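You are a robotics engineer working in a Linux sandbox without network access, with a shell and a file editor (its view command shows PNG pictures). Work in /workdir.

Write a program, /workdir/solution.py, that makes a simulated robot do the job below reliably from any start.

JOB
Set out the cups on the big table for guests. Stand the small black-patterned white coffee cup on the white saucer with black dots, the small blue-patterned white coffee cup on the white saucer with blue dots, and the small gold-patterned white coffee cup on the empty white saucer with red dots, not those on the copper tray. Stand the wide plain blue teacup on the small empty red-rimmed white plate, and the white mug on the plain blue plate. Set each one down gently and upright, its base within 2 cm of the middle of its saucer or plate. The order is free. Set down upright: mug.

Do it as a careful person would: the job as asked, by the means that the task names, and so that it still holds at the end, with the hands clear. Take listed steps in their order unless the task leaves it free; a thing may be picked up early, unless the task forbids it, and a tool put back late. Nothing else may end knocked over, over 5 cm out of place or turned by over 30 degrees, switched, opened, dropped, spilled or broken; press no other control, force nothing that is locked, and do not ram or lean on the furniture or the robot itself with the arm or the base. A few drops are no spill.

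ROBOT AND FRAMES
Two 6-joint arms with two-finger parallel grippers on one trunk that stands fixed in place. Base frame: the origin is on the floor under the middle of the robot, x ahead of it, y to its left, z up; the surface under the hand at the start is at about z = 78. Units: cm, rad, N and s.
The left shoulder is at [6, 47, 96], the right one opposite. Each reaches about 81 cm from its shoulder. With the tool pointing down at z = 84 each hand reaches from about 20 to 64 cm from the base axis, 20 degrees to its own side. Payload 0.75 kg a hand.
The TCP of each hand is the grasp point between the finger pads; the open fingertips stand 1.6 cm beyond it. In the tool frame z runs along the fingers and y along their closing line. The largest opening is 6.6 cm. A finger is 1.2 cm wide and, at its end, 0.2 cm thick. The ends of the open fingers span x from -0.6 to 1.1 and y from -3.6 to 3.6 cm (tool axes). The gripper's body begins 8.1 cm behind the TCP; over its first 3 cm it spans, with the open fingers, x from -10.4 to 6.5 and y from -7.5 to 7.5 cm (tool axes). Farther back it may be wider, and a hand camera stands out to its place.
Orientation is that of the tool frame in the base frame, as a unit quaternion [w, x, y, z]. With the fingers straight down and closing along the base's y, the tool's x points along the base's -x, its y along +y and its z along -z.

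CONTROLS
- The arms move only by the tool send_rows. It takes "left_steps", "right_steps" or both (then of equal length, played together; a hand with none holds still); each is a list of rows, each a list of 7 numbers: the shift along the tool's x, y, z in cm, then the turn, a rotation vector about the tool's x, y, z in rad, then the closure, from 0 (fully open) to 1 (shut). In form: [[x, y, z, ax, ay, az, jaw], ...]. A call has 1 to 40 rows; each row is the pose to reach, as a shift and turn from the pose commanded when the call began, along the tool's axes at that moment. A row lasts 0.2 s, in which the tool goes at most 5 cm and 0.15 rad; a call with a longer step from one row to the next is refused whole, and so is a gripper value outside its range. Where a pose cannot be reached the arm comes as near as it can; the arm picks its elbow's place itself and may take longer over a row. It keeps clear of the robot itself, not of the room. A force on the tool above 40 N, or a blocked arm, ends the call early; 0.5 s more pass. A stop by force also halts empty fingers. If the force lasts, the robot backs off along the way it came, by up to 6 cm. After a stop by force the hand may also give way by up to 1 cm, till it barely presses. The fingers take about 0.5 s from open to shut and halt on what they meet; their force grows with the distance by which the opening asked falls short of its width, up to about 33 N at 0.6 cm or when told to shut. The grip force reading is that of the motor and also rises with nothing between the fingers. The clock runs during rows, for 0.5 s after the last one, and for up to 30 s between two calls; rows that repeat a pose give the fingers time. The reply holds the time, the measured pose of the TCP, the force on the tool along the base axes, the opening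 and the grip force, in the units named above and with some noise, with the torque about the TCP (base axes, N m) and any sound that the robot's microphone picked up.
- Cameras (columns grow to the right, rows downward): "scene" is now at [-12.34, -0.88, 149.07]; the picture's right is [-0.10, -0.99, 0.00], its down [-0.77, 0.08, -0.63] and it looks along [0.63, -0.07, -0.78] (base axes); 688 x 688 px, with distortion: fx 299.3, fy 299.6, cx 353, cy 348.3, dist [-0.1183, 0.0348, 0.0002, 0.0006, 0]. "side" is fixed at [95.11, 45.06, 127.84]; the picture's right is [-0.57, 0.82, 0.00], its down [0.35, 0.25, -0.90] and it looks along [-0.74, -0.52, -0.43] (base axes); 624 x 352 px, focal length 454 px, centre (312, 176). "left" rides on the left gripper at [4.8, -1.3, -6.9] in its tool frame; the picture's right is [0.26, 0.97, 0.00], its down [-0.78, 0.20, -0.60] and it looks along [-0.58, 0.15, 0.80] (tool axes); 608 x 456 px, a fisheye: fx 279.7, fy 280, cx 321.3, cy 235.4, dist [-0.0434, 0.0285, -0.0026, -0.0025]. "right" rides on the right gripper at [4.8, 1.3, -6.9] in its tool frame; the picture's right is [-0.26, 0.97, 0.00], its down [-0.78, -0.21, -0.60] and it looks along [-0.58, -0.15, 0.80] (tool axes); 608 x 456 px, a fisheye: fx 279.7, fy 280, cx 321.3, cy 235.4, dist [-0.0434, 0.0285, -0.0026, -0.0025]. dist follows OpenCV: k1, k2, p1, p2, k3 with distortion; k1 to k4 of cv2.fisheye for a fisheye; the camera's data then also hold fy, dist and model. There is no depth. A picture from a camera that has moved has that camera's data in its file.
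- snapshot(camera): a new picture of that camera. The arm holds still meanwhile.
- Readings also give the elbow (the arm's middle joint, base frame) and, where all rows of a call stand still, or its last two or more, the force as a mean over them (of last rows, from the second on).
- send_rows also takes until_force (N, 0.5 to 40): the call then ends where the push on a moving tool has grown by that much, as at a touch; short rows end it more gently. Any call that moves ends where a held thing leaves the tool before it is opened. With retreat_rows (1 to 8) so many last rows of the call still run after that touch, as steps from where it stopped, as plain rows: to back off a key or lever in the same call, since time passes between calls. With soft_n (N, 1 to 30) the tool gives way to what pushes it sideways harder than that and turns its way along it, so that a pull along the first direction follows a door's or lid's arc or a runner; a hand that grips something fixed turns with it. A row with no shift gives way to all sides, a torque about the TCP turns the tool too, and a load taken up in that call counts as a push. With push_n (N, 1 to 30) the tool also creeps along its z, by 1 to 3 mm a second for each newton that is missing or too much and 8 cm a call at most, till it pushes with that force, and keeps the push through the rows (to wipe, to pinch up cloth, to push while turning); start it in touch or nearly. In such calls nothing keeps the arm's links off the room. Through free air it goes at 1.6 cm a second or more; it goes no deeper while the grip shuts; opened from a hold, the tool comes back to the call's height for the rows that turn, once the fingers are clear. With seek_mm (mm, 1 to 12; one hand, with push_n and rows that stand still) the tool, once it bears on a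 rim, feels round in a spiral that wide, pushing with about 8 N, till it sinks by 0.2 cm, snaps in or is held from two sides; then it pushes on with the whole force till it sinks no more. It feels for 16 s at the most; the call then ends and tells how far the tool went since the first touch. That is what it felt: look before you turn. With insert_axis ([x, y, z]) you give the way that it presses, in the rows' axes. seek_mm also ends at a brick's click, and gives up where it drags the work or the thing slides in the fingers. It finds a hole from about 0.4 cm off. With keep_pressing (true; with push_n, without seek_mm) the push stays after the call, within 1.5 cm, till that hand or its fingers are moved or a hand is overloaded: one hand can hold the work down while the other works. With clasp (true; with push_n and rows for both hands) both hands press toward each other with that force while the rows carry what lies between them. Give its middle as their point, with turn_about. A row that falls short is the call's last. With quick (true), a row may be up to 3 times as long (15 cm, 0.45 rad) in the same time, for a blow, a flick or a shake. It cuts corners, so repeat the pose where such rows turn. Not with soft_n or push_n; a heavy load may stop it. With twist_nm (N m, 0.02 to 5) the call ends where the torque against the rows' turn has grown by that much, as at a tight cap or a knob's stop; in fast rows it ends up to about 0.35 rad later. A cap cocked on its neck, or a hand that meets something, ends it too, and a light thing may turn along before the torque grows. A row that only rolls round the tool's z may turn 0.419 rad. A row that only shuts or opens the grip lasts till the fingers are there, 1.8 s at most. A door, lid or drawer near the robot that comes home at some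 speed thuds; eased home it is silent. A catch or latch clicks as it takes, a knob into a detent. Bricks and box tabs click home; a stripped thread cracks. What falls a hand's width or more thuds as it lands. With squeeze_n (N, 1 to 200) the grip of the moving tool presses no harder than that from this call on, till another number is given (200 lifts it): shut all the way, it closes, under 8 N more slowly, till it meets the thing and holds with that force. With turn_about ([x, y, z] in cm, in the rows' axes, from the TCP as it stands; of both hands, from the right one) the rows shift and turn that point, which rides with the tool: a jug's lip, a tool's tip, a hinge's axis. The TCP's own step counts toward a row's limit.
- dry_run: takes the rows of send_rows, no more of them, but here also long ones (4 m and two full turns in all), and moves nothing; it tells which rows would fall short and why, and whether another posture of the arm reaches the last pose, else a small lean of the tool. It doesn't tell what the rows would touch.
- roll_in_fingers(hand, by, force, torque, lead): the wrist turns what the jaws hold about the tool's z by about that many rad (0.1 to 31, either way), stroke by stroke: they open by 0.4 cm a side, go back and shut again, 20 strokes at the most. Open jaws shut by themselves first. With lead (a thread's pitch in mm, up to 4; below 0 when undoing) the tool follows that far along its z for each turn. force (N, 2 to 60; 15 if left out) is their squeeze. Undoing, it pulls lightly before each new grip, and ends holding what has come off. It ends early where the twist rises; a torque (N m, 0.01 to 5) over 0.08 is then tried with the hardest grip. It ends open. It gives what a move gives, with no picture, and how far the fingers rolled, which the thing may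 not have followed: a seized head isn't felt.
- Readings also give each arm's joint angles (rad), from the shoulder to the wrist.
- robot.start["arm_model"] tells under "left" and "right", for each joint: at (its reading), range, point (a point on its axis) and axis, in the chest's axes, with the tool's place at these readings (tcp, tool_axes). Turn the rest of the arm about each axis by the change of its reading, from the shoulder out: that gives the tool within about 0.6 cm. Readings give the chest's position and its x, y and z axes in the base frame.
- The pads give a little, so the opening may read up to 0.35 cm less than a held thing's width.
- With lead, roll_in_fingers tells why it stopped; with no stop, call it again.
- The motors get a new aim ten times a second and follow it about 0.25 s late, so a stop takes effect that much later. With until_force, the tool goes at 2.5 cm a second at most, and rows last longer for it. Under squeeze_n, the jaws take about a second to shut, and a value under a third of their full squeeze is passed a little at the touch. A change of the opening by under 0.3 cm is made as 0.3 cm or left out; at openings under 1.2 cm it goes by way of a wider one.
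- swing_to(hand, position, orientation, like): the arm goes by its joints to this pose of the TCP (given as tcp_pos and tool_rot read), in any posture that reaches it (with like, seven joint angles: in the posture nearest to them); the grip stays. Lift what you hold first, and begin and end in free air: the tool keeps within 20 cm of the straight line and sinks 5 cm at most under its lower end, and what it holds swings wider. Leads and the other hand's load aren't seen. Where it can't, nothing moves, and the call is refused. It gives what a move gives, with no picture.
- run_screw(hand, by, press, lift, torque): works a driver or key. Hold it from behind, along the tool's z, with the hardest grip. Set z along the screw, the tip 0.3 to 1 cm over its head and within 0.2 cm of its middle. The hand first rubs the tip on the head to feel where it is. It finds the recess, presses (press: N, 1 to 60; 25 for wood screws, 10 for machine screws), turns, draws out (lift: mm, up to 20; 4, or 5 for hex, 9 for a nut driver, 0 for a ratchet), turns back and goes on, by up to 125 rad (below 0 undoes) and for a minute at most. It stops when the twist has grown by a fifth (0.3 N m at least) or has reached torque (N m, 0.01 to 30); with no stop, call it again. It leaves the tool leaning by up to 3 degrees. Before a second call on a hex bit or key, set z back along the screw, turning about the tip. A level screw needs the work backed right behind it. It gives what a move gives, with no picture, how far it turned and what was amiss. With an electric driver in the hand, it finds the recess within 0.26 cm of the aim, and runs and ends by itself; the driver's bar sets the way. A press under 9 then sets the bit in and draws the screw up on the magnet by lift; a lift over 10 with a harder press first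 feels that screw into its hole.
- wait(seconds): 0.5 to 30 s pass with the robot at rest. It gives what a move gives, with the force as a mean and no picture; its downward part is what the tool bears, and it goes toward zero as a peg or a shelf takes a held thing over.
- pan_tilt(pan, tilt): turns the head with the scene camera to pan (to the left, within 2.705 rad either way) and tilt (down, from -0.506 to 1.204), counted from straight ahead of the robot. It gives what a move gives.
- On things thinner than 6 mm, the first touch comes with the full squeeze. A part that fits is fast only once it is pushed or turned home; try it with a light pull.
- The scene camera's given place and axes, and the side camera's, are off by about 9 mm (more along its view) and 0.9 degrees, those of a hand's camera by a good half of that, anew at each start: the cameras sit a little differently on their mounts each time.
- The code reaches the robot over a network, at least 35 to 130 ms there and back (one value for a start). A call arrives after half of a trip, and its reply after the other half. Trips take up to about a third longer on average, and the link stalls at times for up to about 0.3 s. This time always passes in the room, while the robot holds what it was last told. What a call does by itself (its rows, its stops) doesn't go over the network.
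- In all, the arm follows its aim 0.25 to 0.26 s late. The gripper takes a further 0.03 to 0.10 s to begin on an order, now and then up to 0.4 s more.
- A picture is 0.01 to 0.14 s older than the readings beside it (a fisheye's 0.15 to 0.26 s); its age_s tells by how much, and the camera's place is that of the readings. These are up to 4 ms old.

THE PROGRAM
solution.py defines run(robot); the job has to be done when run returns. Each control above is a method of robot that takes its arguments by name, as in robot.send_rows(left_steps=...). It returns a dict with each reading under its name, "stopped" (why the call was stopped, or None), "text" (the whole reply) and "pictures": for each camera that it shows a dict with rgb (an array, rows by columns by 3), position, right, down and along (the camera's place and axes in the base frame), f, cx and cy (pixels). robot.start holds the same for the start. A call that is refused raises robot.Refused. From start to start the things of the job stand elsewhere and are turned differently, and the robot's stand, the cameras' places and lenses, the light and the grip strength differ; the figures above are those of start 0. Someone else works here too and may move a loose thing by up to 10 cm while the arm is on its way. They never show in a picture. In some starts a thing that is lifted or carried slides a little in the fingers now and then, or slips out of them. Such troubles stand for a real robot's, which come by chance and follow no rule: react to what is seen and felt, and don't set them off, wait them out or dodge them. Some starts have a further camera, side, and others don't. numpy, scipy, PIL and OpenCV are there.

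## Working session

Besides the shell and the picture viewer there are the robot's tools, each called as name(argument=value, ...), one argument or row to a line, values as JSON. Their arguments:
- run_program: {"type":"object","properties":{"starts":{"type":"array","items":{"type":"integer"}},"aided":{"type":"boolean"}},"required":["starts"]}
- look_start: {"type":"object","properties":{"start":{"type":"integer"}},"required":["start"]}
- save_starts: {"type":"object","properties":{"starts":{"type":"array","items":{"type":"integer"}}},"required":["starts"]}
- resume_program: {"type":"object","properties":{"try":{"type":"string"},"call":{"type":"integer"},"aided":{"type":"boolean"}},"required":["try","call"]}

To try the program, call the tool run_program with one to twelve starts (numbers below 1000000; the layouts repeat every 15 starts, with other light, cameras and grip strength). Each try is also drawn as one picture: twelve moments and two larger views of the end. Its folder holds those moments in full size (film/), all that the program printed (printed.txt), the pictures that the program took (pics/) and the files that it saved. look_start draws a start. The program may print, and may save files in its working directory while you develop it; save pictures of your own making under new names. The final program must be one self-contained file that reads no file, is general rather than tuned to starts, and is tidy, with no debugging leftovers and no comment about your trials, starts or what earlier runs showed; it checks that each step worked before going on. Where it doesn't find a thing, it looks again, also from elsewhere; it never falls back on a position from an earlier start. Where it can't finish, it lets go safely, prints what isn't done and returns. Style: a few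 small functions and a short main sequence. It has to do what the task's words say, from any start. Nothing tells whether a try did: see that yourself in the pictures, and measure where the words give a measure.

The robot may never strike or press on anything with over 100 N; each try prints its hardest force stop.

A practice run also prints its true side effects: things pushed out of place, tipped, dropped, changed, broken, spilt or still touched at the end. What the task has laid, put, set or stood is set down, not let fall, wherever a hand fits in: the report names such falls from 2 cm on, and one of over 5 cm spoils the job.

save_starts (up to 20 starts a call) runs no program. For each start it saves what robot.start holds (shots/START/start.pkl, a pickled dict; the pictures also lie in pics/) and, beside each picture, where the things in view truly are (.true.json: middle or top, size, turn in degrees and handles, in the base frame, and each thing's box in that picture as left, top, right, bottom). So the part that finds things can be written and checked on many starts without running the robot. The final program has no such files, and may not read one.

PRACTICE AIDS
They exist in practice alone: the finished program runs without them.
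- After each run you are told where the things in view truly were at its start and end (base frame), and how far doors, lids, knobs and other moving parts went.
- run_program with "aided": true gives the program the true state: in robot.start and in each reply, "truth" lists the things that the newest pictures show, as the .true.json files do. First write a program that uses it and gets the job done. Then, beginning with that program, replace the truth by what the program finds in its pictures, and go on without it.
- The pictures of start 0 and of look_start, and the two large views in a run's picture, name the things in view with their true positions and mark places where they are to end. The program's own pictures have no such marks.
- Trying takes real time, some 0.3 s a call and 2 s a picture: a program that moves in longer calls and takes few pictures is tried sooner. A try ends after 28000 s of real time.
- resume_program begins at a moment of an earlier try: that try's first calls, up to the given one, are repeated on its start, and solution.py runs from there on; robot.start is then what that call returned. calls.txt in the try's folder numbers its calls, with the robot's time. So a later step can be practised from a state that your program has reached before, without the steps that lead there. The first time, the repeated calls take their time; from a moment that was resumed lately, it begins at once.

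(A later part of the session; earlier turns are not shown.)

```bash
cd /workdir; cat src/a_head.py src/b_vision.py src/c_table.py
```

```text
"""Stand five cups on their saucers and plates.

The head camera maps the table, a hand camera guides the last centimetres.
Each cup is pinched by its wall, carried low and lowered until it touches.
Units: cm, rad, N; all places are in the base frame.
"""
import itertools
from dataclasses import dataclass, field, replace

import cv2
import numpy as np
from scipy.spatial.transform import Rotation

TABLE_Z = 78.0
UP = np.array([0.0, 0.0, 1.0])
ROUND = np.linspace(0, 2 * np.pi, 48, endpoint=False)
WHITE, BLUE = -0.55, -1.6       # log(red / blue) of a glaze, relative to the table's wood


@dataclass(frozen=True)
class Shape:
    profile: tuple              # (radius, height) of the outside, from foot to rim
    tone: float = WHITE
    wall: float = 0.0           # from the rim's outer edge to the next line inside it
    handle: tuple = ()          # cups: (radius, height) along the handle
    bite: float = 0.0           # cups: how far the fingertips reach below the rim
    flare: float = 0.0          # cups: slope of the wall over that stretch
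    well: float = 0.0           # dishes: height of the floor

    @property
    def is_cup(self):
        return bool(self.handle)

    @property
    def radius(self):
        return self.profile[-1][0]

    @property
    def height(self):
        return self.profile[-1][1]


COFFEE_CUP = Shape(((1.65, 0), (2.5, 1.6), (2.8, 2.4), (2.88, 5.2)), wall=0.25, bite=2.6, flare=0.02,
                   handle=((3.0, 4.5), (4.0, 4.5), (4.35, 4.0), (4.35, 2.7), (3.9, 2.2), (2.9, 2.1)))
TEACUP = Shape(((1.9, 0), (2.75, 1), (3.55, 2), (4.0, 3), (4.25, 4.5), (4.4, 6.2)), BLUE, wall=0.2, bite=2.9, flare=0.12,
               handle=((4.5, 5.2), (6.0, 5.2), (6.6, 4.2), (5.8, 2.9), (4.0, 2.6)))
MUG = Shape(((3.0, 0), (3.19, 8.5)), wall=0.41, bite=3.0, flare=0.02,
            handle=((3.4, 7.3), (5.6, 7.3), (6.1, 6.7), (6.1, 3.6), (5.6, 3.0), (3.3, 2.8)))
SAUCER = Shape(((5.07, 1.6),), well=0.5)
WHITE_PLATE = Shape(((7.45, 2.1),), wall=0.5, well=0.7)
BLUE_PLATE = Shape(((8.15, 2.1),), BLUE, wall=0.45, well=0.7)

# name: (shape, hue of the printed pattern: below 0 cold, above 0 warm)
THINGS = {
    "mug": (MUG, 0),
    "teacup": (TEACUP, 0),
    "black cup": (COFFEE_CUP, 0.06),
    "blue cup": (COFFEE_CUP, -0.09),
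    "gold cup": (COFFEE_CUP, 0.24),
    "blue plate": (BLUE_PLATE, 0),
    "red-rimmed plate": (WHITE_PLATE, 0),
    "black-dotted saucer": (SAUCER, 0.02),
    "blue-dotted saucer": (SAUCER, -0.16),
    "red-dotted saucer": (SAUCER, 0.2),
}
JOBS = {
    "black cup": "black-dotted saucer",
    "mug": "blue plate",
    "teacup": "red-rimmed plate",
    "blue cup": "blue-dotted saucer",
    "gold cup": "red-dotted saucer",
}


class Trouble(Exception):
    """A step did not work out; the job is taken up again after a fresh look."""


# ---------------------------------------------------------------- geometry

def turn(rotvec):
    return Rotation.from_rotvec(rotvec).as_matrix()


def rotvec(matrix):
    return Rotation.from_matrix(matrix).as_rotvec()


def unit(v):
    return v / (np.linalg.norm(v, axis=-1, keepdims=True) + 1e-12)


def heading(angle):
    return np.stack([np.cos(angle), np.sin(angle), np.zeros_like(angle)], -1)


def bearing(v):
    return np.arctan2(v[1], v[0])


def apart(a, b):
    """Distance over the table."""
    return np.linalg.norm((np.asarray(a) - b)[..., :2], axis=-1)


def clearance(points, cylinders):
    """The least distance of these points from upright cylinders (x, y, radius, top)."""
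    beside = apart(points[..., None, :], cylinders[:, :3]) - cylinders[:, 2]
    return np.maximum(beside, points[..., 2:] - cylinders[:, 3]).min((-1, -2))


def upright_to(axis):
    """The shortest rotation that takes the vertical to this axis."""
    return turn(unit(np.cross(UP, axis)) * np.arccos(np.clip(axis[2], -1, 1)))


def along(corners, count):
    """Evenly spaced points on a polyline, and its direction at each."""
    corners = np.asarray(corners, float)
    steps = np.diff(corners, axis=0)
    reach = np.r_[0, np.cumsum(np.linalg.norm(steps, axis=1))]
    at = (np.arange(count) + 0.5) / count * reach[-1]
    k = np.searchsorted(reach, at) - 1
    return corners[k] + unit(steps[k]) * (at - reach[k])[:, None], unit(steps[k])


@dataclass
class Thing:
    """A cup or dish as it was seen."""
    shape: Shape
    base: np.ndarray
    axis: np.ndarray = field(default_factory=UP.copy)
    handle: np.ndarray = field(default_factory=lambda: np.zeros(3))     # the way that it points
    score: float = 0.0
    hue: float = 0.0

    @property
    def rim(self):
        return self.base + self.axis * self.shape.height

    @property
    def floor(self):
        return self.base + UP * self.shape.well

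    @property
    def fallen(self):
        return self.axis[2] < np.cos(0.25)

    @property
    def middle(self):
        return self.base + self.axis * self.shape.height / 2

    def ring(self, radius, height, angles=ROUND):
        return self.base + (heading(angles) * radius + UP * height) @ upright_to(self.axis).T

    def body(self):
        return np.vstack([self.ring(r, z) for r, z in self.shape.profile])

    def lowest_z(self):
        return self.body()[:, 2].min()

    def cylinder(self):
        """The upright cylinder (x, y, radius, top) that holds it."""
        return [*self.middle[:2], apart(self.body(), self.middle).max(), self.body()[:, 2].max()]

    def handle_line(self):
        return self.base + np.array(self.shape.handle) @ [self.handle, self.axis]

    def in_tool(self, place, tool):
        return replace(self, base=(self.base - place) @ tool, axis=self.axis @ tool, handle=self.handle @ tool)

    def in_base(self, place, tool):
        return replace(self, base=place + tool @ self.base, axis=tool @ self.axis, handle=tool @ self.handle)

# ---------------------------------------------------------------- pictures

class View:
    """A picture with its camera's pose, its edge directions and its colour tones."""

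    def __init__(self, picture):
        self.lens = picture
        self.position = np.array(picture["position"], float)
        self.axes = np.array([picture["right"], picture["down"], picture["along"]], float)
        self.rgb = cv2.GaussianBlur(picture["rgb"].astype(np.float32), (0, 0), 0.6)
        red, green, blue = cv2.split(self.rgb)
        light = self.rgb.mean(2)
        tone = np.log((red + 5) / (blue + 5))
        wood = (tone > 0.3) & (light > 50)
        self.tone = tone - np.median(tone[wood])
        self.light = light / np.median(light[wood])
        channels = np.dstack([light, 1.5 * (red - blue), 1.5 * (red - green)])
        gx, gy = (cv2.Sobel(channels, cv2.CV_32F, *d) / 8 for d in ((1, 0), (0, 1)))
        xx, yy, xy = (gx * gx).sum(2), (gy * gy).sum(2), (gx * gy).sum(2)
        size = np.sqrt(xx + yy) + 1e-6
        floor = 0.1 * cv2.GaussianBlur(light, (0, 0), 6) + 1.5
        edges = np.dstack([yy - xx, -2 * xy]) / (size * (size + floor))[..., None]
        per_cm = picture["f"] / max(self.position[2] - TABLE_Z, 14)
        self.edges = [cv2.GaussianBlur(edges, (0, 0), per_cm * blur) for blur in (0.25, 0.12, 0.06, 0.02)]
        self.shown = np.ones_like(light)

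    def project(self, points):
        lens, k = self.lens, self.lens["dist"]
        x, y, z = np.moveaxis((points - self.position) @ self.axes.T, -1, 0)
        if lens["model"] == "fisheye":
            r = np.hypot(x, y) + 1e-9
            angle = np.arctan2(r, z)
            scale = angle * np.polyval([k[3], k[2], k[1], k[0], 1], angle * angle) / r
            u, v = x * scale, y * scale
        else:
            x, y = x / z, y / z
            r2 = x * x + y * y
            scale = np.polyval([k[4], k[1], k[0], 1], r2)
            u = x * scale + 2 * k[2] * x * y + k[3] * (r2 + 2 * x * x)
            v = y * scale + 2 * k[3] * x * y + k[2] * (r2 + 2 * y * y)
        return np.stack([u * lens["f"] + lens["cx"], v * lens["fy"] + lens["cy"]], -1)

    def sample(self, image, points):
        pixels = self.project(points).astype(np.float32)
        values = cv2.remap(image, pixels.reshape(-1, *pixels.shape[-2:]), None, cv2.INTER_LINEAR)
        return values.reshape(pixels.shape[:-1] + image.shape[2:])

    def hide(self, points):
        """Ignore the part of the picture that a thing with these corners covers."""
        hull = cv2.convexHull(np.int32(self.project(points)))
        cv2.fillConvexPoly(self.shown, hull, 0)
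        cv2.polylines(self.shown, [hull], True, 0, 12)

    def edge_score(self, points, directions, level=3):
        """How well the picture's edges run along these points: 0 not at all, about 0.7 at best."""
        du, dv = np.moveaxis(unit(self.project(points + 0.05 * directions) - self.project(points)), -1, 0)
        edges = self.sample(self.edges[level], points)
        shown = self.sample(self.shown, points)
        match = edges[..., 0] * (du * du - dv * dv) + edges[..., 1] * 2 * du * dv
        return (match * shown).mean(-1) / np.maximum(shown.mean(-1), 0.4)


def best_fit(score, spread, count=150):
    """Maximise score(changes, level) by sampling, from blurred edges to sharp ones."""
    rng = np.random.default_rng(0)
    mean, cov = np.zeros(len(spread)), np.diag(np.square(spread))
    for step in range(12):
        trials = rng.multivariate_normal(mean, cov, count)
        best = trials[np.argsort(-score(trials, step // 3))[:count // 10]]
        cov = 0.35 * cov + 0.65 * (best - mean).T @ (best - mean) / len(best)
        mean = best.mean(0)
    return mean, score(mean[None], 3)[0]


def outline(thing, eye):
    """Points and directions of the lines round the end that faces the eye and, for a cup, of its silhouette."""
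    shape = thing.shape
    rim = {(shape.radius - inset, shape.height) for inset in (0, shape.wall)}
    lines = [thing.ring(*ring, np.r_[ROUND, 0]) for ring in (rim if (eye - thing.rim) @ thing.axis > 0 else ())]
    if (eye - thing.base) @ thing.axis < 0:
        lines.append(thing.ring(*shape.profile[0], np.r_[ROUND, 0]))
    if shape.is_cup:
        body = thing.body()
        rays = (body - eye) @ upright_to(unit(body.mean(0) - eye))
        hull = cv2.convexHull(np.float32(rays[:, :2] / rays[:, 2:]), returnPoints=False)[:, 0]
        lines.append(body[np.r_[hull, hull[0]]])
    return [np.vstack(part) for part in zip(*(along(line, len(ROUND)) for line in lines))]


def fit(view, thing, spread, doubt):
    """Shift a thing (x, y, z) and tip it (two ways) until its outline lies on the edges; doubt prices each change."""
    points, directions = outline(thing, view.position)
    hinges = upright_to(thing.axis).T[:2]

    def score(changes, level):
        turns, rims = turn(changes[:, 3:] @ hinges).transpose(0, 2, 1), thing.rim + changes[:, None, :3]
        return view.edge_score((points - thing.rim) @ turns + rims, directions @ turns, level) - changes ** 2 @ np.array(doubt)

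    change, value = best_fit(score, spread, 400 if spread[3] else 150)
    axis = turn(change[3:] @ hinges) @ thing.axis
    return replace(thing, base=thing.rim + change[:3] - axis * thing.shape.height, axis=axis, score=value)


def glazed(view, shape, points):
    lit = view.sample(view.light, points) > 0.55
    return lit & (np.abs(view.sample(view.tone, points) - shape.tone) < 0.25 * abs(shape.tone) + 0.2)


def glaze_match(view, thing):
    """The share of a thing's visible outside that has its glaze's colour."""
    shape = thing.shape
    if shape.is_cup:
        angles = bearing(view.position - thing.base) + np.linspace(-1, 1, 24)
        points = thing.ring(0.97 * shape.radius, 0.7 * shape.height, angles)
    else:
        points = thing.ring(shape.radius - 1.6, shape.height - 0.4)
    return np.mean(glazed(view, shape, points))


def saucer_print(view, thing):
    """How much red, green and blue the six dots of a saucer take from its white."""
    angles = np.linspace(0, 2 * np.pi, 144, endpoint=False)
    ring = np.log(view.sample(view.rgb, thing.ring(4.0, 1.2, angles)) + 5)
    ink = np.median((np.minimum(np.roll(ring, 8, 0), np.roll(ring, -8, 0)) - ring).reshape(6, -1, 3), 0)
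    return ink[ink.sum(1).argmax()]


def cup_print(view, thing):
    """How much red, green and blue the flowers on a coffee cup take from its white."""
    angles = bearing(view.position - thing.base) + np.linspace(-0.8, 0.8, 41)
    left, middle, right = (np.log(view.sample(view.rgb, thing.ring(2.8, 3.4, angles + step)) + 5) for step in (-0.28, 0, 0.28))
    darkest = np.argsort((middle - np.minimum(left, right)).sum(1))[:7]
    return ((left + right) / 2 - middle)[darkest].mean(0)


def find_handle(view, cup):
    """The direction in which glaze shows with wood on both its sides; the known one breaks ties."""
    line = along(cup.shape.handle, 20)[0]
    points = np.array([[cup.ring(r, z, ROUND + step) for r, z in line] for step in (-0.3, 0, 0.3)])
    left, middle, right = np.clip(view.sample(view.tone, points) / cup.shape.tone, 0, 1)
    lit = view.sample(view.light, points[1]) > (0.55 if cup.shape.tone == WHITE else 0.1)
    evidence = np.maximum(middle * lit - np.maximum(left, right), 0) - np.maximum(1 - 2 * middle, 0)
    votes = (evidence * view.sample(view.shown, points[1])).mean(0)
    return heading(ROUND[np.argmax(votes + 0.2 * heading(ROUND) @ cup.handle)])


def find(view, shape, low, high, count, base_z=TABLE_Z, slack=0.0):
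    """The best places, within a rectangle of the table, for an upright thing of this shape."""
    xs, ys = np.arange(low[0], high[0], 0.5), np.arange(low[1], high[1], 0.5)
    grid = np.stack(np.meshgrid(xs, ys, [base_z], indexing="ij"), -1)[:, :, 0]
    rim = heading(ROUND) * (shape.radius - shape.wall / 2) + UP * shape.height
    scores = view.edge_score(grid[:, :, None] + rim, heading(ROUND + np.pi / 2), 0).astype(np.float32)
    peaks = scores >= cv2.dilate(scores, np.ones((7, 7)))
    places = grid[peaks][np.argsort(-scores[peaks])[:count]]
    found = [fit(view, Thing(shape, place), (0.4, 0.4, slack, 0, 0), (0, 0, 0.1, 0, 0)) for place in places]
    return sorted(found, key=lambda thing: -thing.score)


def track(view, thing):
    """The thing's exact place if it is still about where it was, or else None."""
    if thing.fallen:
        found = fit(view, thing, (0.5, 0.5, 0.4, 0.06, 0.06), (0.01, 0.01, 0.03, 1, 1))
    else:
        found = find(view, thing.shape, thing.base - 2.5, thing.base + 3, 2, thing.base[2], slack=0.3)[0]
    return replace(found, handle=thing.handle) if found.score > 0.35 and apart(found.base, thing.base) < 2.5 else None


def fit_to_all(views, cup, tipping):
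    """The mean of the fits to several views, which never quite agree."""
    fits = [fit(view, cup, (0.4, 0.4, 0.4, tipping, tipping), (0.02, 0.02, 0.02, 1, 1)) for view in views]
    base, axis, score = (np.mean(part, 0) for part in zip(*((found.base, found.axis, found.score) for found in fits)))
    return replace(cup, base=base, axis=unit(axis), score=score)


def weigh_pose(views, cup):
    """Give a cup the handle that fits best, neither in the table nor aloft, and add to its score how handle and glaze fit."""
    def glaze(points):
        return np.mean([(2 * glazed(view, cup.shape, points) - 1) * view.sample(view.shown, points) for view in views], (0, -1))

    line, slopes = along(cup.shape.handle, 20)
    frames = np.array([(way, cup.axis) for way in cup.ring(1, 0) - cup.base])
    handles = cup.base + line @ frames
    votes = np.mean([view.edge_score(handles, slopes @ frames, 1) for view in views], 0) + 0.2 * glaze(handles)
    votes -= (handles[..., 2].min(1) < TABLE_Z - 0.5) + 0.3 * np.maximum(frames[:, 0, 2], 0)
    filled = glaze(cup.middle + 0.8 * (cup.body() - cup.middle))
    return replace(cup, handle=frames[votes.argmax(), 0], score=cup.score + 0.3 * (votes.max() + filled - 1))


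def find_in_any_pose(views, cup, reach):
    """The cup as it stands, leans or lies within reach of where it was."""
    steps = np.arange(-reach, reach + 0.1, 0.6)
    shifts, guesses = np.array(list(itertools.product(steps, steps, (0.3, 1.1)))), []
    for tilt, way in [(0, 0.0), *itertools.product((0.4, 0.8, 1.2, 1.5), ROUND[::2])]:
        guess = Thing(cup.shape, np.zeros(3), turn(tilt * heading(way)) @ UP)
        guess.base = np.r_[(cup.middle - guess.middle)[:2], TABLE_Z - guess.lowest_z()]
        outlines = [(view, *outline(guess, view.position)) for view in views]
        scores = sum(view.edge_score(points[::2] + shifts[:, None], directions[::2], 0) for view, points, directions in outlines)
        guesses.append(replace(guess, base=guess.base + shifts[scores.argmax()], score=scores.max()))
    found = sorted(guesses, key=lambda guess: -guess.score)[:10]
    for tipping in (0.15, 0.06):
        found = [fit_to_all(views, guess, tipping) for guess in found]
    return max((weigh_pose(views, guess) for guess in found), key=lambda guess: guess.score)


# ---------------------------------------------------------------- the map of the table

WORK_AREA = (17, -52), (60, 58)


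def sightings(view, shape, dishes):
    """Things of this shape in the work area whose outline, glaze and print fit."""
    for thing in find(view, shape, *WORK_AREA, 9):
        for dish in dishes:
            if shape.is_cup and apart(thing.base, dish.base) < dish.shape.radius - 1:
                thing = fit(view, replace(thing, base=thing.base + UP * dish.shape.well), (0.4, 0.4, 0, 0, 0), np.zeros(5))
        if shape in (SAUCER, COFFEE_CUP):
            ink = (saucer_print if shape == SAUCER else cup_print)(view, thing)
            printed = ink.sum() > (0.3 if shape == SAUCER else 0.1)
            thing.hue = (ink[2] - ink[0]) / (np.abs(ink).sum() + 0.05) if printed else np.inf
        glaze = glaze_match(view, thing)
        if thing.score > (0.39 if shape.is_cup else 0.3) and glaze > 0.3:
            yield replace(thing, score=thing.score - 0.15 * (1 - glaze))


def near_edge(view):
    """The x at which the table's wood begins."""
    xs = np.arange(STAND_X, 40, 0.5)
    lines = np.array([[(x, y, TABLE_Z) for y in range(-40, 41)] for x in xs])
    return xs[np.argmax((np.abs(view.sample(view.tone, lines)) < 0.2).mean(1) > 0.3)]


def mismatch(name, thing, known):
    """Below 0 if a sighting may be the thing of this name, by shape, print and last known place."""
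    shape, hue = THINGS[name]
    moved = apart(thing.base, known[name].base) if name in known else 0
    if thing.shape != shape or moved > 16:
        return 1
    return min(moved, 8) / 30 + min(5 * (thing.hue - hue) ** 2, 0.3) - thing.score


def overlap(a, b):
    return a.shape.is_cup == b.shape.is_cup and apart(a.base, b.base) < 0.8 * (a.shape.radius + b.shape.radius)


def recognise(view, names, known, fixed):
    """Share out these names among the sightings so that they fit best and no two things overlap."""
    dishes = [thing for thing in fixed if not thing.shape.is_cup]
    found = [thing for shape in {THINGS[name][0] for name in names} for thing in sightings(view, shape, dishes)]
    options = [[(cost, thing) for thing in found if (cost := mismatch(name, thing, known)) < 0] + [(0, None)] for name in names]
    for choice in sorted(itertools.product(*options), key=lambda choice: sum(cost for cost, _ in choice)):
        named = {name: thing for name, (_, thing) in zip(names, choice) if thing}
        if not any(overlap(a, b) for a, b in itertools.combinations([*named.values(), *fixed], 2)):
            return named


class Table:
    """What stands where."""

    def __init__(self, robot, arms):
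        self.robot, self.arms = robot, arms
        self.things = {}
        self.seen = set()               # the names that the last survey found
        self.placed = set()             # the cups that were set down on their dishes
        self.camera_error = np.zeros(3)
        self.edge = STAND_X

    def views(self):
        """Pictures from the head camera and then, if the hands are empty, from their cameras."""
        for pan in (0.0, 0.3, -0.3):
            self.robot.pan_tilt(pan=pan, tilt=0.95)
            view = View(self.robot.snapshot(camera="scene")["pictures"]["scene"])
            view.position -= self.camera_error
            self.edge = near_edge(view)
            yield view
        if not any(arm.holding for arm in self.arms):
            for arm, y in itertools.product(self.arms, (8, 32)):
                arm.go(np.array([26, y * arm.sign, TABLE_Z + 24]), DOWN)
                view = arm.look()
                arm.park()
                yield view

    def survey(self, wanted=THINGS):
        """Bring the map of all that stands up to date, and look again from elsewhere while a wanted thing is missing."""
        self.seen = set()
        fallen = {name for name, thing in self.things.items() if thing.fallen}
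        for view in self.views():
            for group in (JOBS.values(), JOBS.keys()):
                missing = [name for name in group if name not in self.seen | fallen]
                for name, thing in recognise(view, missing, self.things, [self.things[name] for name in self.seen]).items():
                    if name in self.things and apart(self.things[name].base, thing.base) < 1.5:
                        thing.handle = self.things[name].handle
                    elif thing.shape.is_cup:
                        thing.handle = find_handle(view, thing)
                    self.things[name] = thing
                    self.seen.add(name)
            if self.seen | fallen >= set(wanted):
                break

    def is_set(self, cup):
        """Seen aslant, a dish seems half a centimetre nearer than it is, for its rim's thickness."""
        if cup not in self.placed or not self.seen >= {cup, JOBS[cup]}:
            return False
        dish = self.things[JOBS[cup]].base
        return apart(self.things[cup].base, dish + 0.5 * heading(bearing(dish))) < 1.5

    def obstacles(self, cup, with_handle=False):
        """Upright cylinders for the other cups and their handles, and if asked for this cup's handle."""
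        rows = [[0, 0, 0, 0]]
        for name in self.things.keys() & JOBS.keys():
            if name != cup:
                rows.append(self.things[name].cylinder())
            if name != cup or with_handle:
                rows += [[x, y, 0.5, z + 0.5] for x, y, z in self.things[name].handle_line()[:3]]
        return np.array(rows)

    def ground(self):
        """The same for what only a leaning hand can meet: the dishes, the table and what stands behind the dishes."""
        dishes = [thing.cylinder() for thing in self.things.values() if not thing.shape.is_cup]
        return np.array(dishes + [[0, 0, 1000, TABLE_Z], [self.dish_row() + 1008, 0, 1000, TABLE_Z + 8]])

    def dish_row(self):
        return np.median([thing.base[0] for thing in self.things.values() if not thing.shape.is_cup])

    def free_spot(self, cup, wish):
        """A bare place for this cup between the table's edge and the dishes, as near as may be to the wished one."""
        spots = np.array(list(itertools.product(np.arange(self.edge + 4.5, self.dish_row()), range(-40, 41), [TABLE_Z])))
        others = np.array([thing.cylinder() for name, thing in self.things.items() if name != cup])
        crowding = np.maximum(self.things[cup].shape.radius + 4.5 - clearance(spots[:, None], others), 0)
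        return Thing(Shape(((0, 0),)), spots[np.argmin(apart(spots, wish) + 3 * crowding ** 2)])
```

```bash
cd /workdir; cat src/d_arm.py src/e_plan.py
```

```text
# ---------------------------------------------------------------- the arms

JOINTS = [0, 1, 3, 4, 5, 6]
PLAY = np.array([0.003, 0.015, 0.008, 0.0025, 0.004, 0.004])    # what friction takes from each joint's aim
DOWN = np.diag([-1.0, 1.0, -1.0])
WRIST, ARM_LENGTH = 20.0, 60.6  # from the TCP back to the wrist, and from there to the shoulder
TRAVEL_Z = TABLE_Z + 14         # here the empty hand passes over every cup
STAND_X, STAND_Z = 17.3, 82.0   # front and top of the zone round the robot's own stand
OPEN, HALF_OPEN, SHUT = 0.0, 0.5, 1.0


def finger_corners(gap, side):
    levels = ((1.6, 0.3, -0.2, 0.7), (0.1, 0.8, -0.5, 1.1), (-1.4, 1.3, -0.8, 1.5), (-4.5, 4.2, -2.0, 2.0))
    return [(x, side * (gap / 2 + y), z) for z, thick, *xs in levels for x in xs for y in (0, thick)]


def blend(first, last, shares):
    """Poses (places, orientations) part of the way from one pose to another."""
    shares = np.asarray(shares)[..., None]
    return first[0] + shares * (last[0] - first[0]), turn(shares * rotvec(last[1] @ first[1].T)) @ first[1]


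class Arm:
    """One arm, with its pose corrected for the errors of its readings."""

    def __init__(self, robot, side):
        self.robot, self.side = robot, side
        self.sign = 1 if side == "left" else -1
        model, chest = robot.start["arm_model"][side], np.array(robot.start["chest position"])
        self.home = np.array(model["at"])[JOINTS]
        self.limits = np.array(model["range"])[JOINTS].T
        self.pivots = np.array(model["point"])[JOINTS] + chest
        self.hinges = unit(np.array(model["axis"])[JOINTS])
        self.home_pose = np.array(model["tcp"]) + chest, np.array(model["tool_axes"]).T
        self.shoulder = self.pivots[1]
        self.skew = np.eye(3)               # turns the orientation as read into the true one
        self.mount = np.zeros(3)            # how far the camera sits off its given place, in tool axes
        self.lead = np.zeros(6)             # the way that each joint moved last
        self.jaw = OPEN
        self.read(robot.start)

    def read(self, reply):
        w, x, y, z = reply[self.side + "_tool_rot"]
        self.tool = self.skew @ Rotation.from_quat([x, y, z, w]).as_matrix()
        self.tcp = np.array(reply[self.side + "_tcp_pos"], float)
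        self.joints = np.array(reply[self.side + "_joint angles"])[JOINTS]
        self.gap = reply[self.side + "_finger_gap"]
        self.support = reply[self.side + "_ft_force"][2]

    @property
    def pose(self):
        return self.tcp, self.tool

    @property
    def holding(self):
        return self.jaw == SHUT and self.gap > 0.08

    def forward(self, joints):
        """The TCP's place, its orientation and the Jacobian at these joint angles."""
        axes, shift, hinges, pivots = np.eye(3), np.zeros(3), [], []
        for hinge, pivot, swing in zip(self.hinges, self.pivots, turn(self.hinges * (joints - self.home)[:, None])):
            hinges.append(axes @ hinge)
            pivots.append(axes @ pivot + shift)
            axes, shift = axes @ swing, shift + axes @ (pivot - swing @ pivot)
        tcp = axes @ self.home_pose[0] + shift
        return tcp, axes @ self.home_pose[1], np.hstack([np.cross(hinges, tcp - pivots), hinges]).T

    def inverse(self, place, axes, joints):
        for _ in range(5):
            tcp, now, jacobian = self.forward(joints)
            step = np.linalg.lstsq(jacobian, np.r_[place - tcp, rotvec(axes @ now.T)], rcond=None)[0]
            joints = joints + np.clip(step, -0.2, 0.2)
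        if np.abs(step).max() > 0.01 or np.any(joints != np.clip(joints, *self.limits)):
            raise Trouble("a place is out of reach")
        return joints

    def send(self, rows):
        try:
            reply = self.robot.send_rows(**{self.side + "_steps": np.array(rows, float).tolist()})
        except self.robot.Refused as refusal:
            raise Trouble(f"a move was refused: {refusal}")
        self.read(reply)
        if reply["stopped"]:
            self.lead = np.zeros(6)
            raise Trouble(reply["stopped"])

    def go(self, place, tool, step=2.5):
        """Move in a straight line, aiming each joint ahead by what its friction takes."""
        swing = np.linalg.norm(rotvec(tool @ self.tool.T))
        if swing > 2.2:     # by way of the unrolled wrist, or it might wind up
            middle = (self.tcp + place) / 2
            self.go(middle, turn(bearing(middle - self.shoulder) * UP) @ DOWN, step)
            swing = np.linalg.norm(rotvec(tool @ self.tool.T))
        count = min(int(max(np.linalg.norm(place - self.tcp) / step, swing / 0.09)) + 1, 39)
        joints, lead, rows = self.joints, self.lead, []
        model_error = self.forward(joints)[0] - self.tcp
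        origin, origin_axes, _ = self.forward(joints + PLAY * lead)
        for point, axes in zip(*blend(self.pose, (place, tool), np.arange(1, count + 1) / count)):
            before, joints = joints, self.inverse(point + model_error, self.skew.T @ axes, joints)
            lead = np.clip(lead + (joints - before) / 0.002, -1, 1)
            aim, aim_axes, _ = self.forward(joints + PLAY * lead)
            rows.append([*(aim - origin) @ origin_axes, *rotvec(origin_axes.T @ aim_axes), self.jaw])
        self.lead = lead
        self.send(rows + rows[-1:])

    def grip(self, jaw):
        self.jaw = jaw
        self.send([[0, 0, 0, 0, 0, 0, jaw]] * 4)

    def touch_down(self, place, tool):
        """Sink over a place in small steps until something bears the hand; a stall alone may be the joints' play."""
        stalls = 0
        for _ in range(40):
            height = self.tcp[2]
            self.go(np.r_[place[:2], height - 0.4], tool, 0.21)
            stalls = stalls + 1 if height - self.tcp[2] < 0.15 else 0
            if stalls >= (1 if self.support > 7.5 else 3):
                return

    def park(self):
        """Take the hand straight up, and out of the head camera's view of the cups."""
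        if self.tcp[2] < TRAVEL_Z - 1:
            self.go(np.r_[self.tcp[:2], TRAVEL_Z], self.tool, 1.0)
        self.go(np.array([23, 42 * self.sign, TABLE_Z + 22]), turn(-0.3 * self.sign * UP) @ DOWN)

    def look(self):
        view = View(self.robot.snapshot(camera=self.side)["pictures"][self.side])
        view.position = self.tcp + self.skew @ (view.position - self.tcp) + self.tool @ self.mount
        view.axes = view.axes @ self.skew.T
        for side in (-1, 1):
            view.hide(self.tcp + np.array(finger_corners(self.gap, side)) @ self.tool.T)
        return view


def fit_mount(arm, view):
    """Where the camera really sits on the hand, from the edges of the open fingertips."""
    tip = np.array([(-0.73, 3.3, -1.4), (-0.2, 3.3, 1.6), (0.7, 3.3, 1.6), (0.7, 3.64, 1.6), (1.45, 4.55, -1.4)])
    edges = [along(tip[k:k + 2] * [1, side, 1], count) for side in (-1, 1) for k, count in ((0, 20), (1, 10), (3, 20))]
    points, directions = (np.vstack(part) @ arm.tool.T for part in zip(*edges))

    def score(changes, level):
        return view.edge_score(arm.tcp + points - (changes @ arm.tool.T)[:, None], directions, level)

    view.shown[:] = 1
    return best_fit(score, (0.4, 0.35, 0.55), 600)


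def fit_skew(arm, view, things):
    """How the hand is really turned, and how far the map is off, from the outlines of all things."""
    outlines = [outline(thing, view.position) for thing in things if apart(thing.base, arm.tcp) < 30]
    points, directions = (np.vstack(part)[::2] for part in zip(*outlines))

    def score(changes, level):
        turns = turn(changes[:, :3])
        return view.edge_score((points - changes[:, None, 3:] - arm.tcp) @ turns + arm.tcp, directions @ turns, level)

    change, value = best_fit(score, (0.05, 0.05, 0.05, 1.2, 1.2, 0.4), 2000)
    return turn(change[:3]), change[3:], value


def calibrate(arm, table):
    """Find the errors of the hand and its camera; return the error of the head camera's map."""
    middle = np.median([thing.base for name, thing in table.things.items() if name in JOBS], 0)
    fits = []
    for offset in ((-2, 10, 19), (0, 16, 22), (-3, 6, 16)):
        arm.go(middle * [1, 0, 1] + np.multiply(offset, [1, arm.sign, 1]), DOWN)
        view = arm.look()
        mount, mount_score = fit_mount(arm, view)
        view.position += arm.tool @ mount
        skew, map_error, score = fit_skew(arm, view, table.things.values())
        fits.append((min(score, 0.7 * mount_score), mount, skew, map_error))
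        if fits[-1][0] > 0.28:
            break
    _, arm.mount, arm.skew, map_error = max(fits, key=lambda entry: entry[0])
    arm.tool = arm.skew @ arm.tool
    arm.park()
    return map_error * [1, 1, 0]


# ---------------------------------------------------------------- choosing grips and ways

CARRY_Z = TABLE_Z + 4.2         # a carried cup's base: over the dishes' rims, and no higher than need be
EASY, HOPELESS = 9.0, 40.0      # efforts
FINGERTIP = np.array([0.25, 0.0, 1.6])
FINGERS = np.array([corner for gap in (0.3, 3.3) for side in (-1, 1) for corner in finger_corners(gap, side)])
CASING = np.array([
    *itertools.product((2.5, 5.8), (-3, 0, 3), [-6.3]),                     # camera
    *itertools.product((-4, 0, 4), (-7.5, -3.7, 0, 3.7, 7.5), [-8.1]),      # body
    *itertools.product((-10.4, -7), (-2, 2), [-9.8]),
])
HAND = np.vstack([FINGERS, CASING])


def twist(arm, places, tools):
    """How far beyond an easy roll the wrist is in these poses."""
    outward = unit((places - arm.shoulder) * [1, 1, 0])
    roll = np.arccos(np.clip((outward * unit(-tools[..., 0] * [1, 1, 0])).sum(-1), -1, 1))
    return (roll - 1.2) / 0.3


def strain(arm, places, tools):
    """How awkward these poses are for the arm: stretched out, rolled far round, the wrist straight, the hand slanted."""
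    wrist = places - WRIST * tools[..., 2] @ arm.skew - arm.shoulder
    reach = np.linalg.norm(wrist + UP * np.maximum(TRAVEL_Z - places[..., 2:], 0), axis=-1)
    outward = unit((places - arm.shoulder) * [1, 1, 0])
    forearm = np.arccos(np.minimum(np.linalg.norm(wrist, axis=-1) / ARM_LENGTH, 1)) - np.arcsin(unit(wrist)[..., 2])
    bend = -np.sin(forearm) * (outward * tools[..., 2]).sum(-1) - np.cos(forearm) * tools[..., 2, 2]
    slant = np.arccos(np.clip(-tools[..., 2, 2], -1, 1))
    return (reach - 51) / 3, (reach - 56) / 0.6, twist(arm, places, tools), (0.35 - bend) / 0.08, (slant - 0.8) / 0.08


def effort(arm, table, places, tools, corners, obstacles):
    """The price of these poses: for the arm's strain and for want of room round the corners."""
    points, casing = (places[..., None, :] + part @ np.swapaxes(tools, -1, -2) for part in (corners, CASING))
    stand = np.maximum(points[..., 0] - STAND_X, points[..., 2] - STAND_Z).min(-1)
    room = np.min([clearance(points, obstacles), clearance(casing, table.ground()), stand], 0)
    among_clutter = points[..., 0].max(-1) - table.dish_row() - 6
    excess = *strain(arm, places, tools), (2.5 - room) / 1.0, (1 - room) / 0.3, among_clutter / 3
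    return sum(np.maximum(value, 0) ** 2 for value in excess)


def pinch_pose(cup, yaw, side, lean):
    """The pose with one finger inside the cup's wall and one outside; leaning fingers cross the rim off centre."""
    shape, frame = cup.shape, upright_to(cup.axis) @ turn(yaw * UP) @ DOWN
    tool = frame @ turn([side * shape.flare, 0, 0]) @ turn([0, -lean, 0])
    crossing = cup.rim + frame @ [np.clip(1.3 * lean, -0.4, 0.4), side * (shape.radius - shape.wall / 2), 0]
    return crossing - tool @ (FINGERTIP - UP * shape.bite * min(1.15 * np.cos(lean), 1)), tool


def with_load(held):
    return np.vstack([HAND, held.body()[::4], held.handle_line()])


def best_setting(arm, table, name, held, tool, goal, turn_cost=0.2):
    """The easiest (effort, pose) that stands a held cup upright on the goal, from this orientation of the tool."""
    spins = np.radians(np.arange(-150, 151, 15))
    tools = turn(spins[:, None] * UP) @ upright_to(tool @ held.axis).T @ tool
    places = goal.floor - tools @ held.base
    costs = effort(arm, table, places, tools, with_load(held), table.obstacles(name)) + turn_cost * spins ** 2
    costs += np.maximum(twist(arm, *blend((places, tool), (places, tools), 0.5)) - 3, 0) ** 4
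    return costs.min(), (places[costs.argmin()], tools[costs.argmin()])


def best_pinch(arms, table, name, goal):
    """The easiest (effort, arm, pose) for taking a cup to a goal."""
    cup, best = table.things[name], (np.inf, None, None)
    leans = np.arange(-50, 51, 10) if cup.fallen else np.arange(0, 31, 10)
    grips = list(itertools.product(ROUND[::2], (-1, 1), np.radians(leans)))
    places, tools = (np.array(part) for part in zip(*(pinch_pose(cup, *grip) for grip in grips)))
    leaning = np.array([(lean * (3 if cup.fallen else cup.shape.height / 1.45)) ** 2 for _, _, lean in grips])
    approach = np.array([places, places + cup.axis * (cup.shape.bite + 1.2)])
    for arm in arms:
        costs = effort(arm, table, approach, tools, HAND, table.obstacles(name, with_handle=True)).max(0) + leaning
        for k in np.argsort(costs):
            if costs[k] >= min(best[0], 2 * HOPELESS):
                break
            pose = places[k], tools[k]
            cost = costs[k] + best_setting(arm, table, name, cup.in_tool(*pose), pose[1], goal)[0]
            if cost < best[0]:
                best = cost, arm, pose
    return best


def plan(arms, table, name):
    """The arm, pinch and goal for a cup's next move: back on its foot, to its dish, or to a spot that both arms reach."""
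    cup = table.things[name]
    goal = table.free_spot(name, cup.base) if cup.fallen else table.things[JOBS[name]]
    cost, arm, pose = best_pinch(arms, table, name, goal)
    if cost > EASY:
        spot = table.free_spot(name, np.array([table.edge, 0, 0]))
        first = best_pinch(arms, table, name, spot)
        table.things[name] = replace(cup, base=spot.base, axis=UP)
        second = best_pinch(arms, table, name, goal)
        table.things[name] = cup
        if apart(cup.base, spot.base) > 3 and max(first[0], second[0]) < cost - 2:
            (cost, arm, pose), goal = first, spot
    if cost > HOPELESS:
        raise Trouble("no safe grip was found")
    return arm, pose, goal


def best_way(arm, table, name, held, last):
    """Poses that take the held cup round the others to the last pose, or over them if there is no way round."""
    shifts = np.array(list(itertools.product(range(-12, 13, 2), range(-12, 13, 2), [0])), float)
    shares, ways = np.linspace(0, 1, 10), []
    first = arm.tcp + UP * (CARRY_Z - held.in_base(*arm.pose).lowest_z()), arm.tool
    for lift in (0, 3, 6):
        start, end = ((place + lift * UP, tool) for place, tool in (first, last))
        middle, halfway = blend(start, end, 0.5)
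        via = (middle + shifts)[:, None], halfway
        legs = blend(start, via, shares), blend(via, end, shares)
        costs = np.max([effort(arm, table, *leg, with_load(held), table.obstacles(name)) for leg in legs], (0, 2))
        overhang = np.maximum(table.edge + 2 - (via[0] + halfway @ held.base)[..., 0], 0)
        costs += (0.1 * (apart(via[0], start[0]) + apart(via[0], end[0])) + overhang ** 2)[:, 0] + lift
        ways.append((costs.min(), [start, (middle + shifts[costs.argmin()], halfway), end, last]))
    return min(ways, key=lambda way: way[0])[1]
```

```bash
cd /workdir; cat src/f_steps.py dev/tail.py dev/drop.py
```

```text
# ---------------------------------------------------------------- the steps

def above(pose, height):
    return np.r_[pose[0][:2], height], pose[1]


def look_at_cup(arm, cup):
    view = arm.look()
    seen = track(view, cup)
    if seen is None:
        raise Trouble("it is no longer where it was")
    return seen if seen.fallen else replace(seen, handle=find_handle(view, seen))


def look_round(arm, table, name, cup, distance):
    """Three views of the cup's place, without the other cups."""
    views = []
    for swing in (-0.7, 0, 0.7):
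        tool = turn((bearing(cup.base - arm.shoulder) + swing) * UP) @ DOWN @ turn([0, -0.3, 0])
        arm.go(np.r_[min(cup.middle[0], table.dish_row()), cup.middle[1], TABLE_Z] - tool @ [0, 0, distance], tool)
        views.append(arm.look())
        for other in table.things.keys() & JOBS.keys() - {name}:
            views[-1].hide(table.things[other].body())
    return views


def examine(arms, table, name):
    """Find out whether a cup that is missing or gives trouble has fallen over, and how it lies."""
    cup = table.things[name]
    table.things[name] = replace(cup, axis=UP)
    arm = min(arms, key=lambda arm: apart(arm.shoulder, cup.base))
    try:
        for distance, reach in ((24, 12), (18, 2.4)):
            cup = find_in_any_pose(look_round(arm, table, name, cup, distance), cup, reach)
    finally:
        withdraw(arm)
    if cup.score > 0.47 and (cup.fallen or name not in table.seen):
        table.things[name] = cup
        table.seen.add(name)


def look_at_load(arm, held):
    """Measure how the cup hangs in the fingers; return that and the view of what lies beyond it."""
    if not arm.holding:
        raise Trouble("it slipped out of the fingers")
    view, cup = arm.look(), held.in_base(*arm.pose)
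    spread, doubt = (0.3, 0.3, 0.4, 0.04, 0.04), (0.02, 0.02, 0.02, 4, 4)
    fits = [fit(view, replace(cup, base=cup.base - slide * cup.axis), spread, doubt) for slide in range(4)]
    best = fits[np.argmax([fitted.score - 0.01 * slide for slide, fitted in enumerate(fits)])]
    cup = best if best.score > 0.2 else cup
    view.hide(cup.body())
    return cup.in_tool(*arm.pose), view


def pinch(arm, table, name, pose, goal):
    """Close in on the cup by sight and pinch its wall; return the cup in tool axes."""
    arm.jaw = HALF_OPEN
    arm.go(*above(pose, TRAVEL_Z))
    table.things[name] = cup = look_at_cup(arm, table.things[name])
    cost, _, (place, tool) = best_pinch([arm], table, name, goal)
    if cost > HOPELESS:
        raise Trouble("no safe grip was found")
    before = place + cup.axis * (cup.shape.bite + 1.2), tool
    arm.go(*above(before, TRAVEL_Z))
    arm.go(*before, 1.5)
    shift = np.zeros(3) if cup.fallen else look_at_cup(arm, cup).base - cup.base
    if np.linalg.norm(shift) > 1.0:
        raise Trouble("it is being moved")
    for height, slack in ((cup.shape.bite - 1.2, 0.7), (0, 1.2)):
        aim = place + shift + cup.axis * height
        arm.go(aim, tool, 0.6)
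        if (arm.tcp - aim) @ cup.axis > slack:
            raise Trouble("the fingers did not get down over its wall")
    arm.grip(SHUT)
    if not arm.holding:
        raise Trouble("the fingers missed it")
    return cup.in_tool(place, tool)


def lift(arm, held):
    """Raise the cup and check that the fingers still have enough of it."""
    arm.go(arm.tcp + UP * (CARRY_Z - held.in_base(*arm.pose).lowest_z()), arm.tool, 0.8)
    held, _ = look_at_load(arm, held)
    if (FINGERTIP - held.rim) @ held.axis / held.axis[2] < 1.3 and not held.in_base(*arm.pose).fallen:
        raise Trouble("it slid to the fingertips")
    return held


def deliver(arm, table, name, held, goal):
    """Carry the cup to the goal, centre it by sight and stand it there."""
    for _ in range(6):
        cup = held.in_base(*arm.pose)
        near = apart(cup.base, goal.base) < 3 and not cup.fallen
        cost, (place, tool) = best_setting(arm, table, name, held, arm.tool, goal, 100 if near else 0.2)
        if cost > HOPELESS:
            raise Trouble("its place can't be reached with this grip")
        hover = place + UP * (CARRY_Z - goal.floor[2]), tool
        for pose in [hover] if near else best_way(arm, table, name, held, hover):
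            if np.linalg.norm(pose[0] - arm.tcp) > 0.5:
                arm.go(*pose, 1.8)
        held, view = look_at_load(arm, held)
        seen = track(view, goal) if goal.shape.well else goal
        if seen is None:
            table.survey([JOBS[name]])
        goal = seen or table.things[JOBS[name]]
        if seen and apart(held.in_base(*arm.pose).base, goal.base) < 1.3:
            place, tool = best_setting(arm, table, name, held, arm.tool, goal, 1e4)[1]
            arm.go(place + 1.2 * UP, tool, 0.6)
            arm.touch_down(place, tool)
            table.things[name] = replace(held.in_base(*arm.pose), axis=UP)
            arm.grip(HALF_OPEN)
            return
    raise Trouble("it could not be brought over its place")


def withdraw(arm):
    """Open the fingers, but only on a cup that stands, and take the hand away."""
    for _ in range(3):
        try:
            if arm.holding:
                arm.touch_down(*arm.pose)
            if arm.jaw == SHUT:
                arm.grip(HALF_OPEN)
            return arm.park()
        except Trouble as trouble:
            print(f"{arm.side} hand: {trouble}")


def serve(arms, table, name):
    """Take one cup to its dish, or a stage of the way."""
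    if not table.seen >= {name, JOBS[name]}:
        raise Trouble("the cup or its dish can't be seen")
    table.placed.discard(name)
    arm, pose, goal = plan(arms, table, name)
    try:
        held = lift(arm, pinch(arm, table, name, pose, goal))
        try:
            deliver(arm, table, name, held, goal)
            if goal.shape.well:
                table.placed.add(name)
        except Trouble as trouble:
            if not arm.holding:
                raise
            print(f"{name}: {trouble}; putting it aside")
            deliver(arm, table, name, held, table.free_spot(name, arm.tcp))
    finally:
        if arm.jaw == SHUT:
            axis = table.things[name].axis if arm.holding else heading(0.0)     # a lost cup may lie anyhow
            table.things[name] = replace(table.things[name], base=np.r_[arm.tcp[:2], TABLE_Z], axis=axis)
        withdraw(arm)


def prepare(arms, table):
    """Map the table and find the errors of the cameras and hands."""
    for arm in arms:
        arm.park()
    table.survey()
    if not table.seen & JOBS.keys() or not table.seen - JOBS.keys():
        raise Trouble("the cups and dishes can't be found")
    table.camera_error = np.mean([calibrate(arm, table) for arm in arms], 0)


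def serve_all(arms, table):
    """Go on until a fresh look shows each cup on its dish, or its tries are used up; a troublesome cup waits."""
    tries, setbacks = dict.fromkeys(JOBS, 0), dict.fromkeys(JOBS, 0)
    while True:
        table.survey()
        waiting = [name for name in JOBS if not table.is_set(name) and tries[name] < 12 and setbacks[name] < 6]
        if not waiting:
            return
        name = min(waiting, key=lambda name: setbacks[name] // 3)
        tries[name] += 1
        try:
            if name in table.things and (name not in table.seen or setbacks[name] > 1):
                examine(arms, table, name)
            serve(arms, table, name)
            setbacks[name] = 0
        except Trouble as trouble:
            print(f"{name}: {trouble}")
            setbacks[name] += 1


def run(robot):
    arms = [Arm(robot, "left"), Arm(robot, "right")]
    table = Table(robot, arms)
    try:
        prepare(arms, table)
        serve_all(arms, table)
    except Trouble as trouble:
        print(f"Stopped: {trouble}")
    for name, dish in JOBS.items():
        print(f"The {name} stands on the {dish}." if table.is_set(name) else f"Not done: the {name} on the {dish}.")


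# ======== development only
import pickle as _pickle, time as _time
np.set_printoptions(precision=2, suppress=True, linewidth=200)
_NAMES = {"black patterned coffee cup": "black cup", "blue patterned coffee cup": "blue cup", "gold patterned coffee cup": "gold cup",
          "mug": "mug", "teacup": "teacup", "black patterned coffee saucer": "black-dotted saucer", "blue patterned coffee saucer": "blue-dotted saucer",
          "tea saucer": "red-dotted saucer", "meze plate": "red-rimmed plate", "blue dessert plate": "blue plate"}
_TRUE, _LOG, _OUT = {}, [], []
Thing.tilt = property(lambda t: np.arccos(np.clip(t.axis[2], -1, 1)))
wrap = lambda a: (a + np.pi) % (2 * np.pi) - np.pi
_print = print
def print(*a):
    _OUT.append(" ".join(str(x) for x in a))
def _truth(truth):
    out = {}
    for t in truth or []:
        if t["name"] in _NAMES:
            c = np.array(t["centre"], float); n = _NAMES[t["name"]]
            if n in JOBS and t["tilt"] < 30:
                c -= (THINGS[n][0].handle and {"mug": 1.6, "teacup": 1.3}.get(n, 0.85)) * heading(np.radians(t["yaw"]))
            c[2] -= THINGS[n][0].height / 2
            out[n] = (c, t["yaw"], t["tilt"])
    return out
class _Proxy:
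    def __init__(s, r): s._r = r; s.start = r.start; s.Refused = r.Refused
    def __getattr__(s, k):
        f = getattr(s._r, k)
        def call(**kw):
            r = f(**kw)
            _LOG.append((k, kw, r))
            if r.get("truth"):
                for n, v in _truth(r["truth"]).items():
                    if n in _TRUE and (apart(v[0], _TRUE[n][0]) > 0.8 or abs(v[2] - _TRUE[n][2]) > 8) and v[0][2] < 79.5 and _TRUE[n][0][2] < 79.5: print("   TRUTH moved", n, _TRUE[n], "->", v)
                    _TRUE[n] = v
            if r.get("stopped"): print("   STOP call", len(_LOG), r["stopped"][:150])
            return r
        return call
def _err(n, t):
    if n not in _TRUE or t is None: return ""
    return "err %s tilt %.0f/%.0f" % (t.base + (t.axis - UP) * t.shape.height / 2 - _TRUE[n][0], np.degrees(t.tilt), _TRUE[n][2])
def _wrap(name, after, owner=None):
    f = getattr(owner, name) if owner else globals()[name]
    def g(*a, **k):
        r = f(*a, **k); after(r, *a, **k); return r
    setattr(owner, name, g) if owner else globals().__setitem__(name, g)
def _near(t):
    c = [n for n in _TRUE if THINGS[n][0] == t.shape]
    return min(c, key=lambda n: apart(_TRUE[n][0], t.base)) if c else None
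def _ang(tool): return "yaw %.0f lean %.0f" % (np.degrees(np.arctan2(-tool[1, 0], -tool[0, 0])), np.degrees(np.arccos(-tool[2, 2])))
def _survey(r, table, *a):
    print("survey #%d" % len(_LOG), "missing", set(THINGS) - table.seen or "-", "| scores", np.array([table.things[n].score for n in THINGS if n in table.seen]),
          "| set", {n: round(float(apart(table.things[n].base, table.things[JOBS[n]].base)), 1) for n in JOBS if table.seen >= {n, JOBS[n]} and apart(table.things[n].base, table.things[JOBS[n]].base) < 5})
    if _TRUE: print("   map err", np.array([apart(table.things[n].base, _TRUE[n][0]) for n in THINGS if n in table.seen and n in _TRUE]))
_wrap("survey", _survey, Table)
_wrap("fit_mount", lambda r, arm, v: print("mount", arm.side, r[0], "%.2f" % r[1]))
_wrap("fit_skew", lambda r, arm, v, t: print("skew", arm.side, np.degrees(rotvec(r[0])), r[1], "%.2f" % r[2]))
_wrap("plan", lambda r, arms, table, n: print("PLAN", n, table.things[n].base, r[0].side, _ang(r[1][1]), "->", "dish" if r[2].shape.well else "relay", r[2].base))
_wrap("best_pinch", lambda r, arms, table, n, goal: print("   pinch cost %.1f" % r[0], r[1] and r[1].side, r[2] and _ang(r[2][1])))
_wrap("track", lambda r, v, t: print("   track #%d" % len(_LOG), _near(t), "LOST" if r is None else "%.2f shift %s" % (r.score, r.base - t.base), _err(_near(t), r)))
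_wrap("look_at_load", lambda r, arm, h: print("   load #%d %.2f gap %.2f" % (len(_LOG), r[0].score, arm.gap), "slide", r[0].rim - h.rim, "turn %.0f" % np.degrees(np.arccos(min(1, r[0].axis @ h.axis))), r[0].in_base(*arm.pose).base, "tilt %.0f" % np.degrees(r[0].in_base(*arm.pose).tilt), _err(_near(r[0].in_base(*arm.pose)), r[0].in_base(*arm.pose))))
_wrap("best_way", lambda r, arm, *a: print("   way", arm.tcp, *[p[0] for p in r], _ang(r[-1][1])))
_wrap("look_at_cup", lambda r, arm, c: _near(r) and print("   handle err %.0f (was %.0f)" % tuple(np.degrees(np.arccos(np.clip(x.handle @ heading(np.radians(_TRUE[_near(r)][1])), -1, 1))) for x in (r, c))))
_wrap("deliver", lambda r, arm, table, n, held, goal: print("   set #%d" % len(_LOG), n, _err(n, table.things[n]), "true offset", _TRUE and _TRUE[n][0] - _TRUE[JOBS[n]][0]))
_wrap("find_in_any_pose", lambda r, views, cup, reach: print("   pose #%d" % len(_LOG), _near(r), "%.2f" % r.score, r.middle, "axis %.0f handle %.0f" % (np.degrees(bearing(r.axis)), np.degrees(bearing(r.handle))), _TRUE and _TRUE[_near(r)][1], _err(_near(r), replace(r, base=r.base + r.handle * r.fallen * {8.5: 1.6, 6.2: 1.3, 5.2: 0.85}[r.shape.height]))))
_LOOKS, _STATE = [], {}
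def _th(t): return None if t is None else dict(shape=[n for n in THINGS if THINGS[n][0] == t.shape][0], base=t.base.copy(), axis=t.axis.copy(), score=t.score, handle=t.handle.copy())
_wrap("look", lambda v, arm: _LOOKS.append(dict(call=len(_LOG), side=arm.side, lens={k: x for k, x in v.lens.items() if k != "rgb"}, position=v.position.copy(), axes=v.axes.copy(),
      tcp=arm.tcp.copy(), tool=arm.tool.copy(), gap=arm.gap, jaw=arm.jaw, truth=dict(_TRUE), **_STATE)), Arm)
_wrap("plan", lambda r, arms, table, n: _STATE.update(name=n))
_wrap("pinch", lambda r, *a: _STATE.update(grasp=_th(r)))
_wrap("look_at_load", lambda r, arm, h: _LOOKS[-1].update(prior=_th(h), held=_th(r[0])))
_wrap("track", lambda r, v, t: _LOOKS[-1].update(track=(_th(t), _th(r))))
_run = run
def run(robot):
    try:
        _run(_Proxy(robot))
    finally:
        keep = lambda r: {k: ({c: {a: b for a, b in p.items() if a != "rgb"} for c, p in v.items()} if k == "pictures" else v) for k, v in r.items()}
        _pickle.dump(dict(looks=_LOOKS, start=keep(robot.start), log=[(k, kw, keep(r)) for k, kw, r in _LOG]), open("log.pkl", "wb"))
        open("out.txt", "w").write("\n".join(_OUT) + "\n")
        _print("\n".join(l[:160] for l in _OUT if not l.startswith((" ", "survey", "mount", "skew", "PLAN", "The "))))


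# ======== development only: let each cup fall once on its way
_deliver, _dropped, _rng = deliver, set(), None
def deliver(arm, table, name, held, goal):
    global _rng
    _rng = _rng or np.random.default_rng(int(abs(arm.tcp[1] * 1000)))
    if name in _dropped or (name == "teacup" and _rng.random() < 0.5) or any(v[2] > 10 for n, v in _TRUE.items() if n in JOBS):
        return _deliver(arm, table, name, held, goal)
    _dropped.add(name)
    cup = held.in_base(*arm.pose)
    arm.go(arm.tcp + unit((table.things[JOBS[name]].base - cup.base) * [1, 1, 0]) * _rng.uniform(2, 8) + UP * 0.5, arm.tool)
    for _ in range(50):
        tool = turn(heading(_rng.uniform(0, 7)) * _rng.uniform(0.6, 0.8)) @ arm.tool
        place = arm.tcp + UP * (TABLE_Z + 2.5 - held.in_base(arm.tcp, tool).lowest_z())
        if max(strain(arm, place, tool)) < 1.2 and clearance(place + with_load(held) @ tool.T, table.obstacles(name)) > 1: break
    arm.go(place, tool)
    arm.grip(HALF_OPEN); arm.go(arm.tcp + 4 * UP, arm.tool); arm.grip(SHUT)
    print("DROP", name, _TRUE[name])
    raise Trouble("test drop")
```

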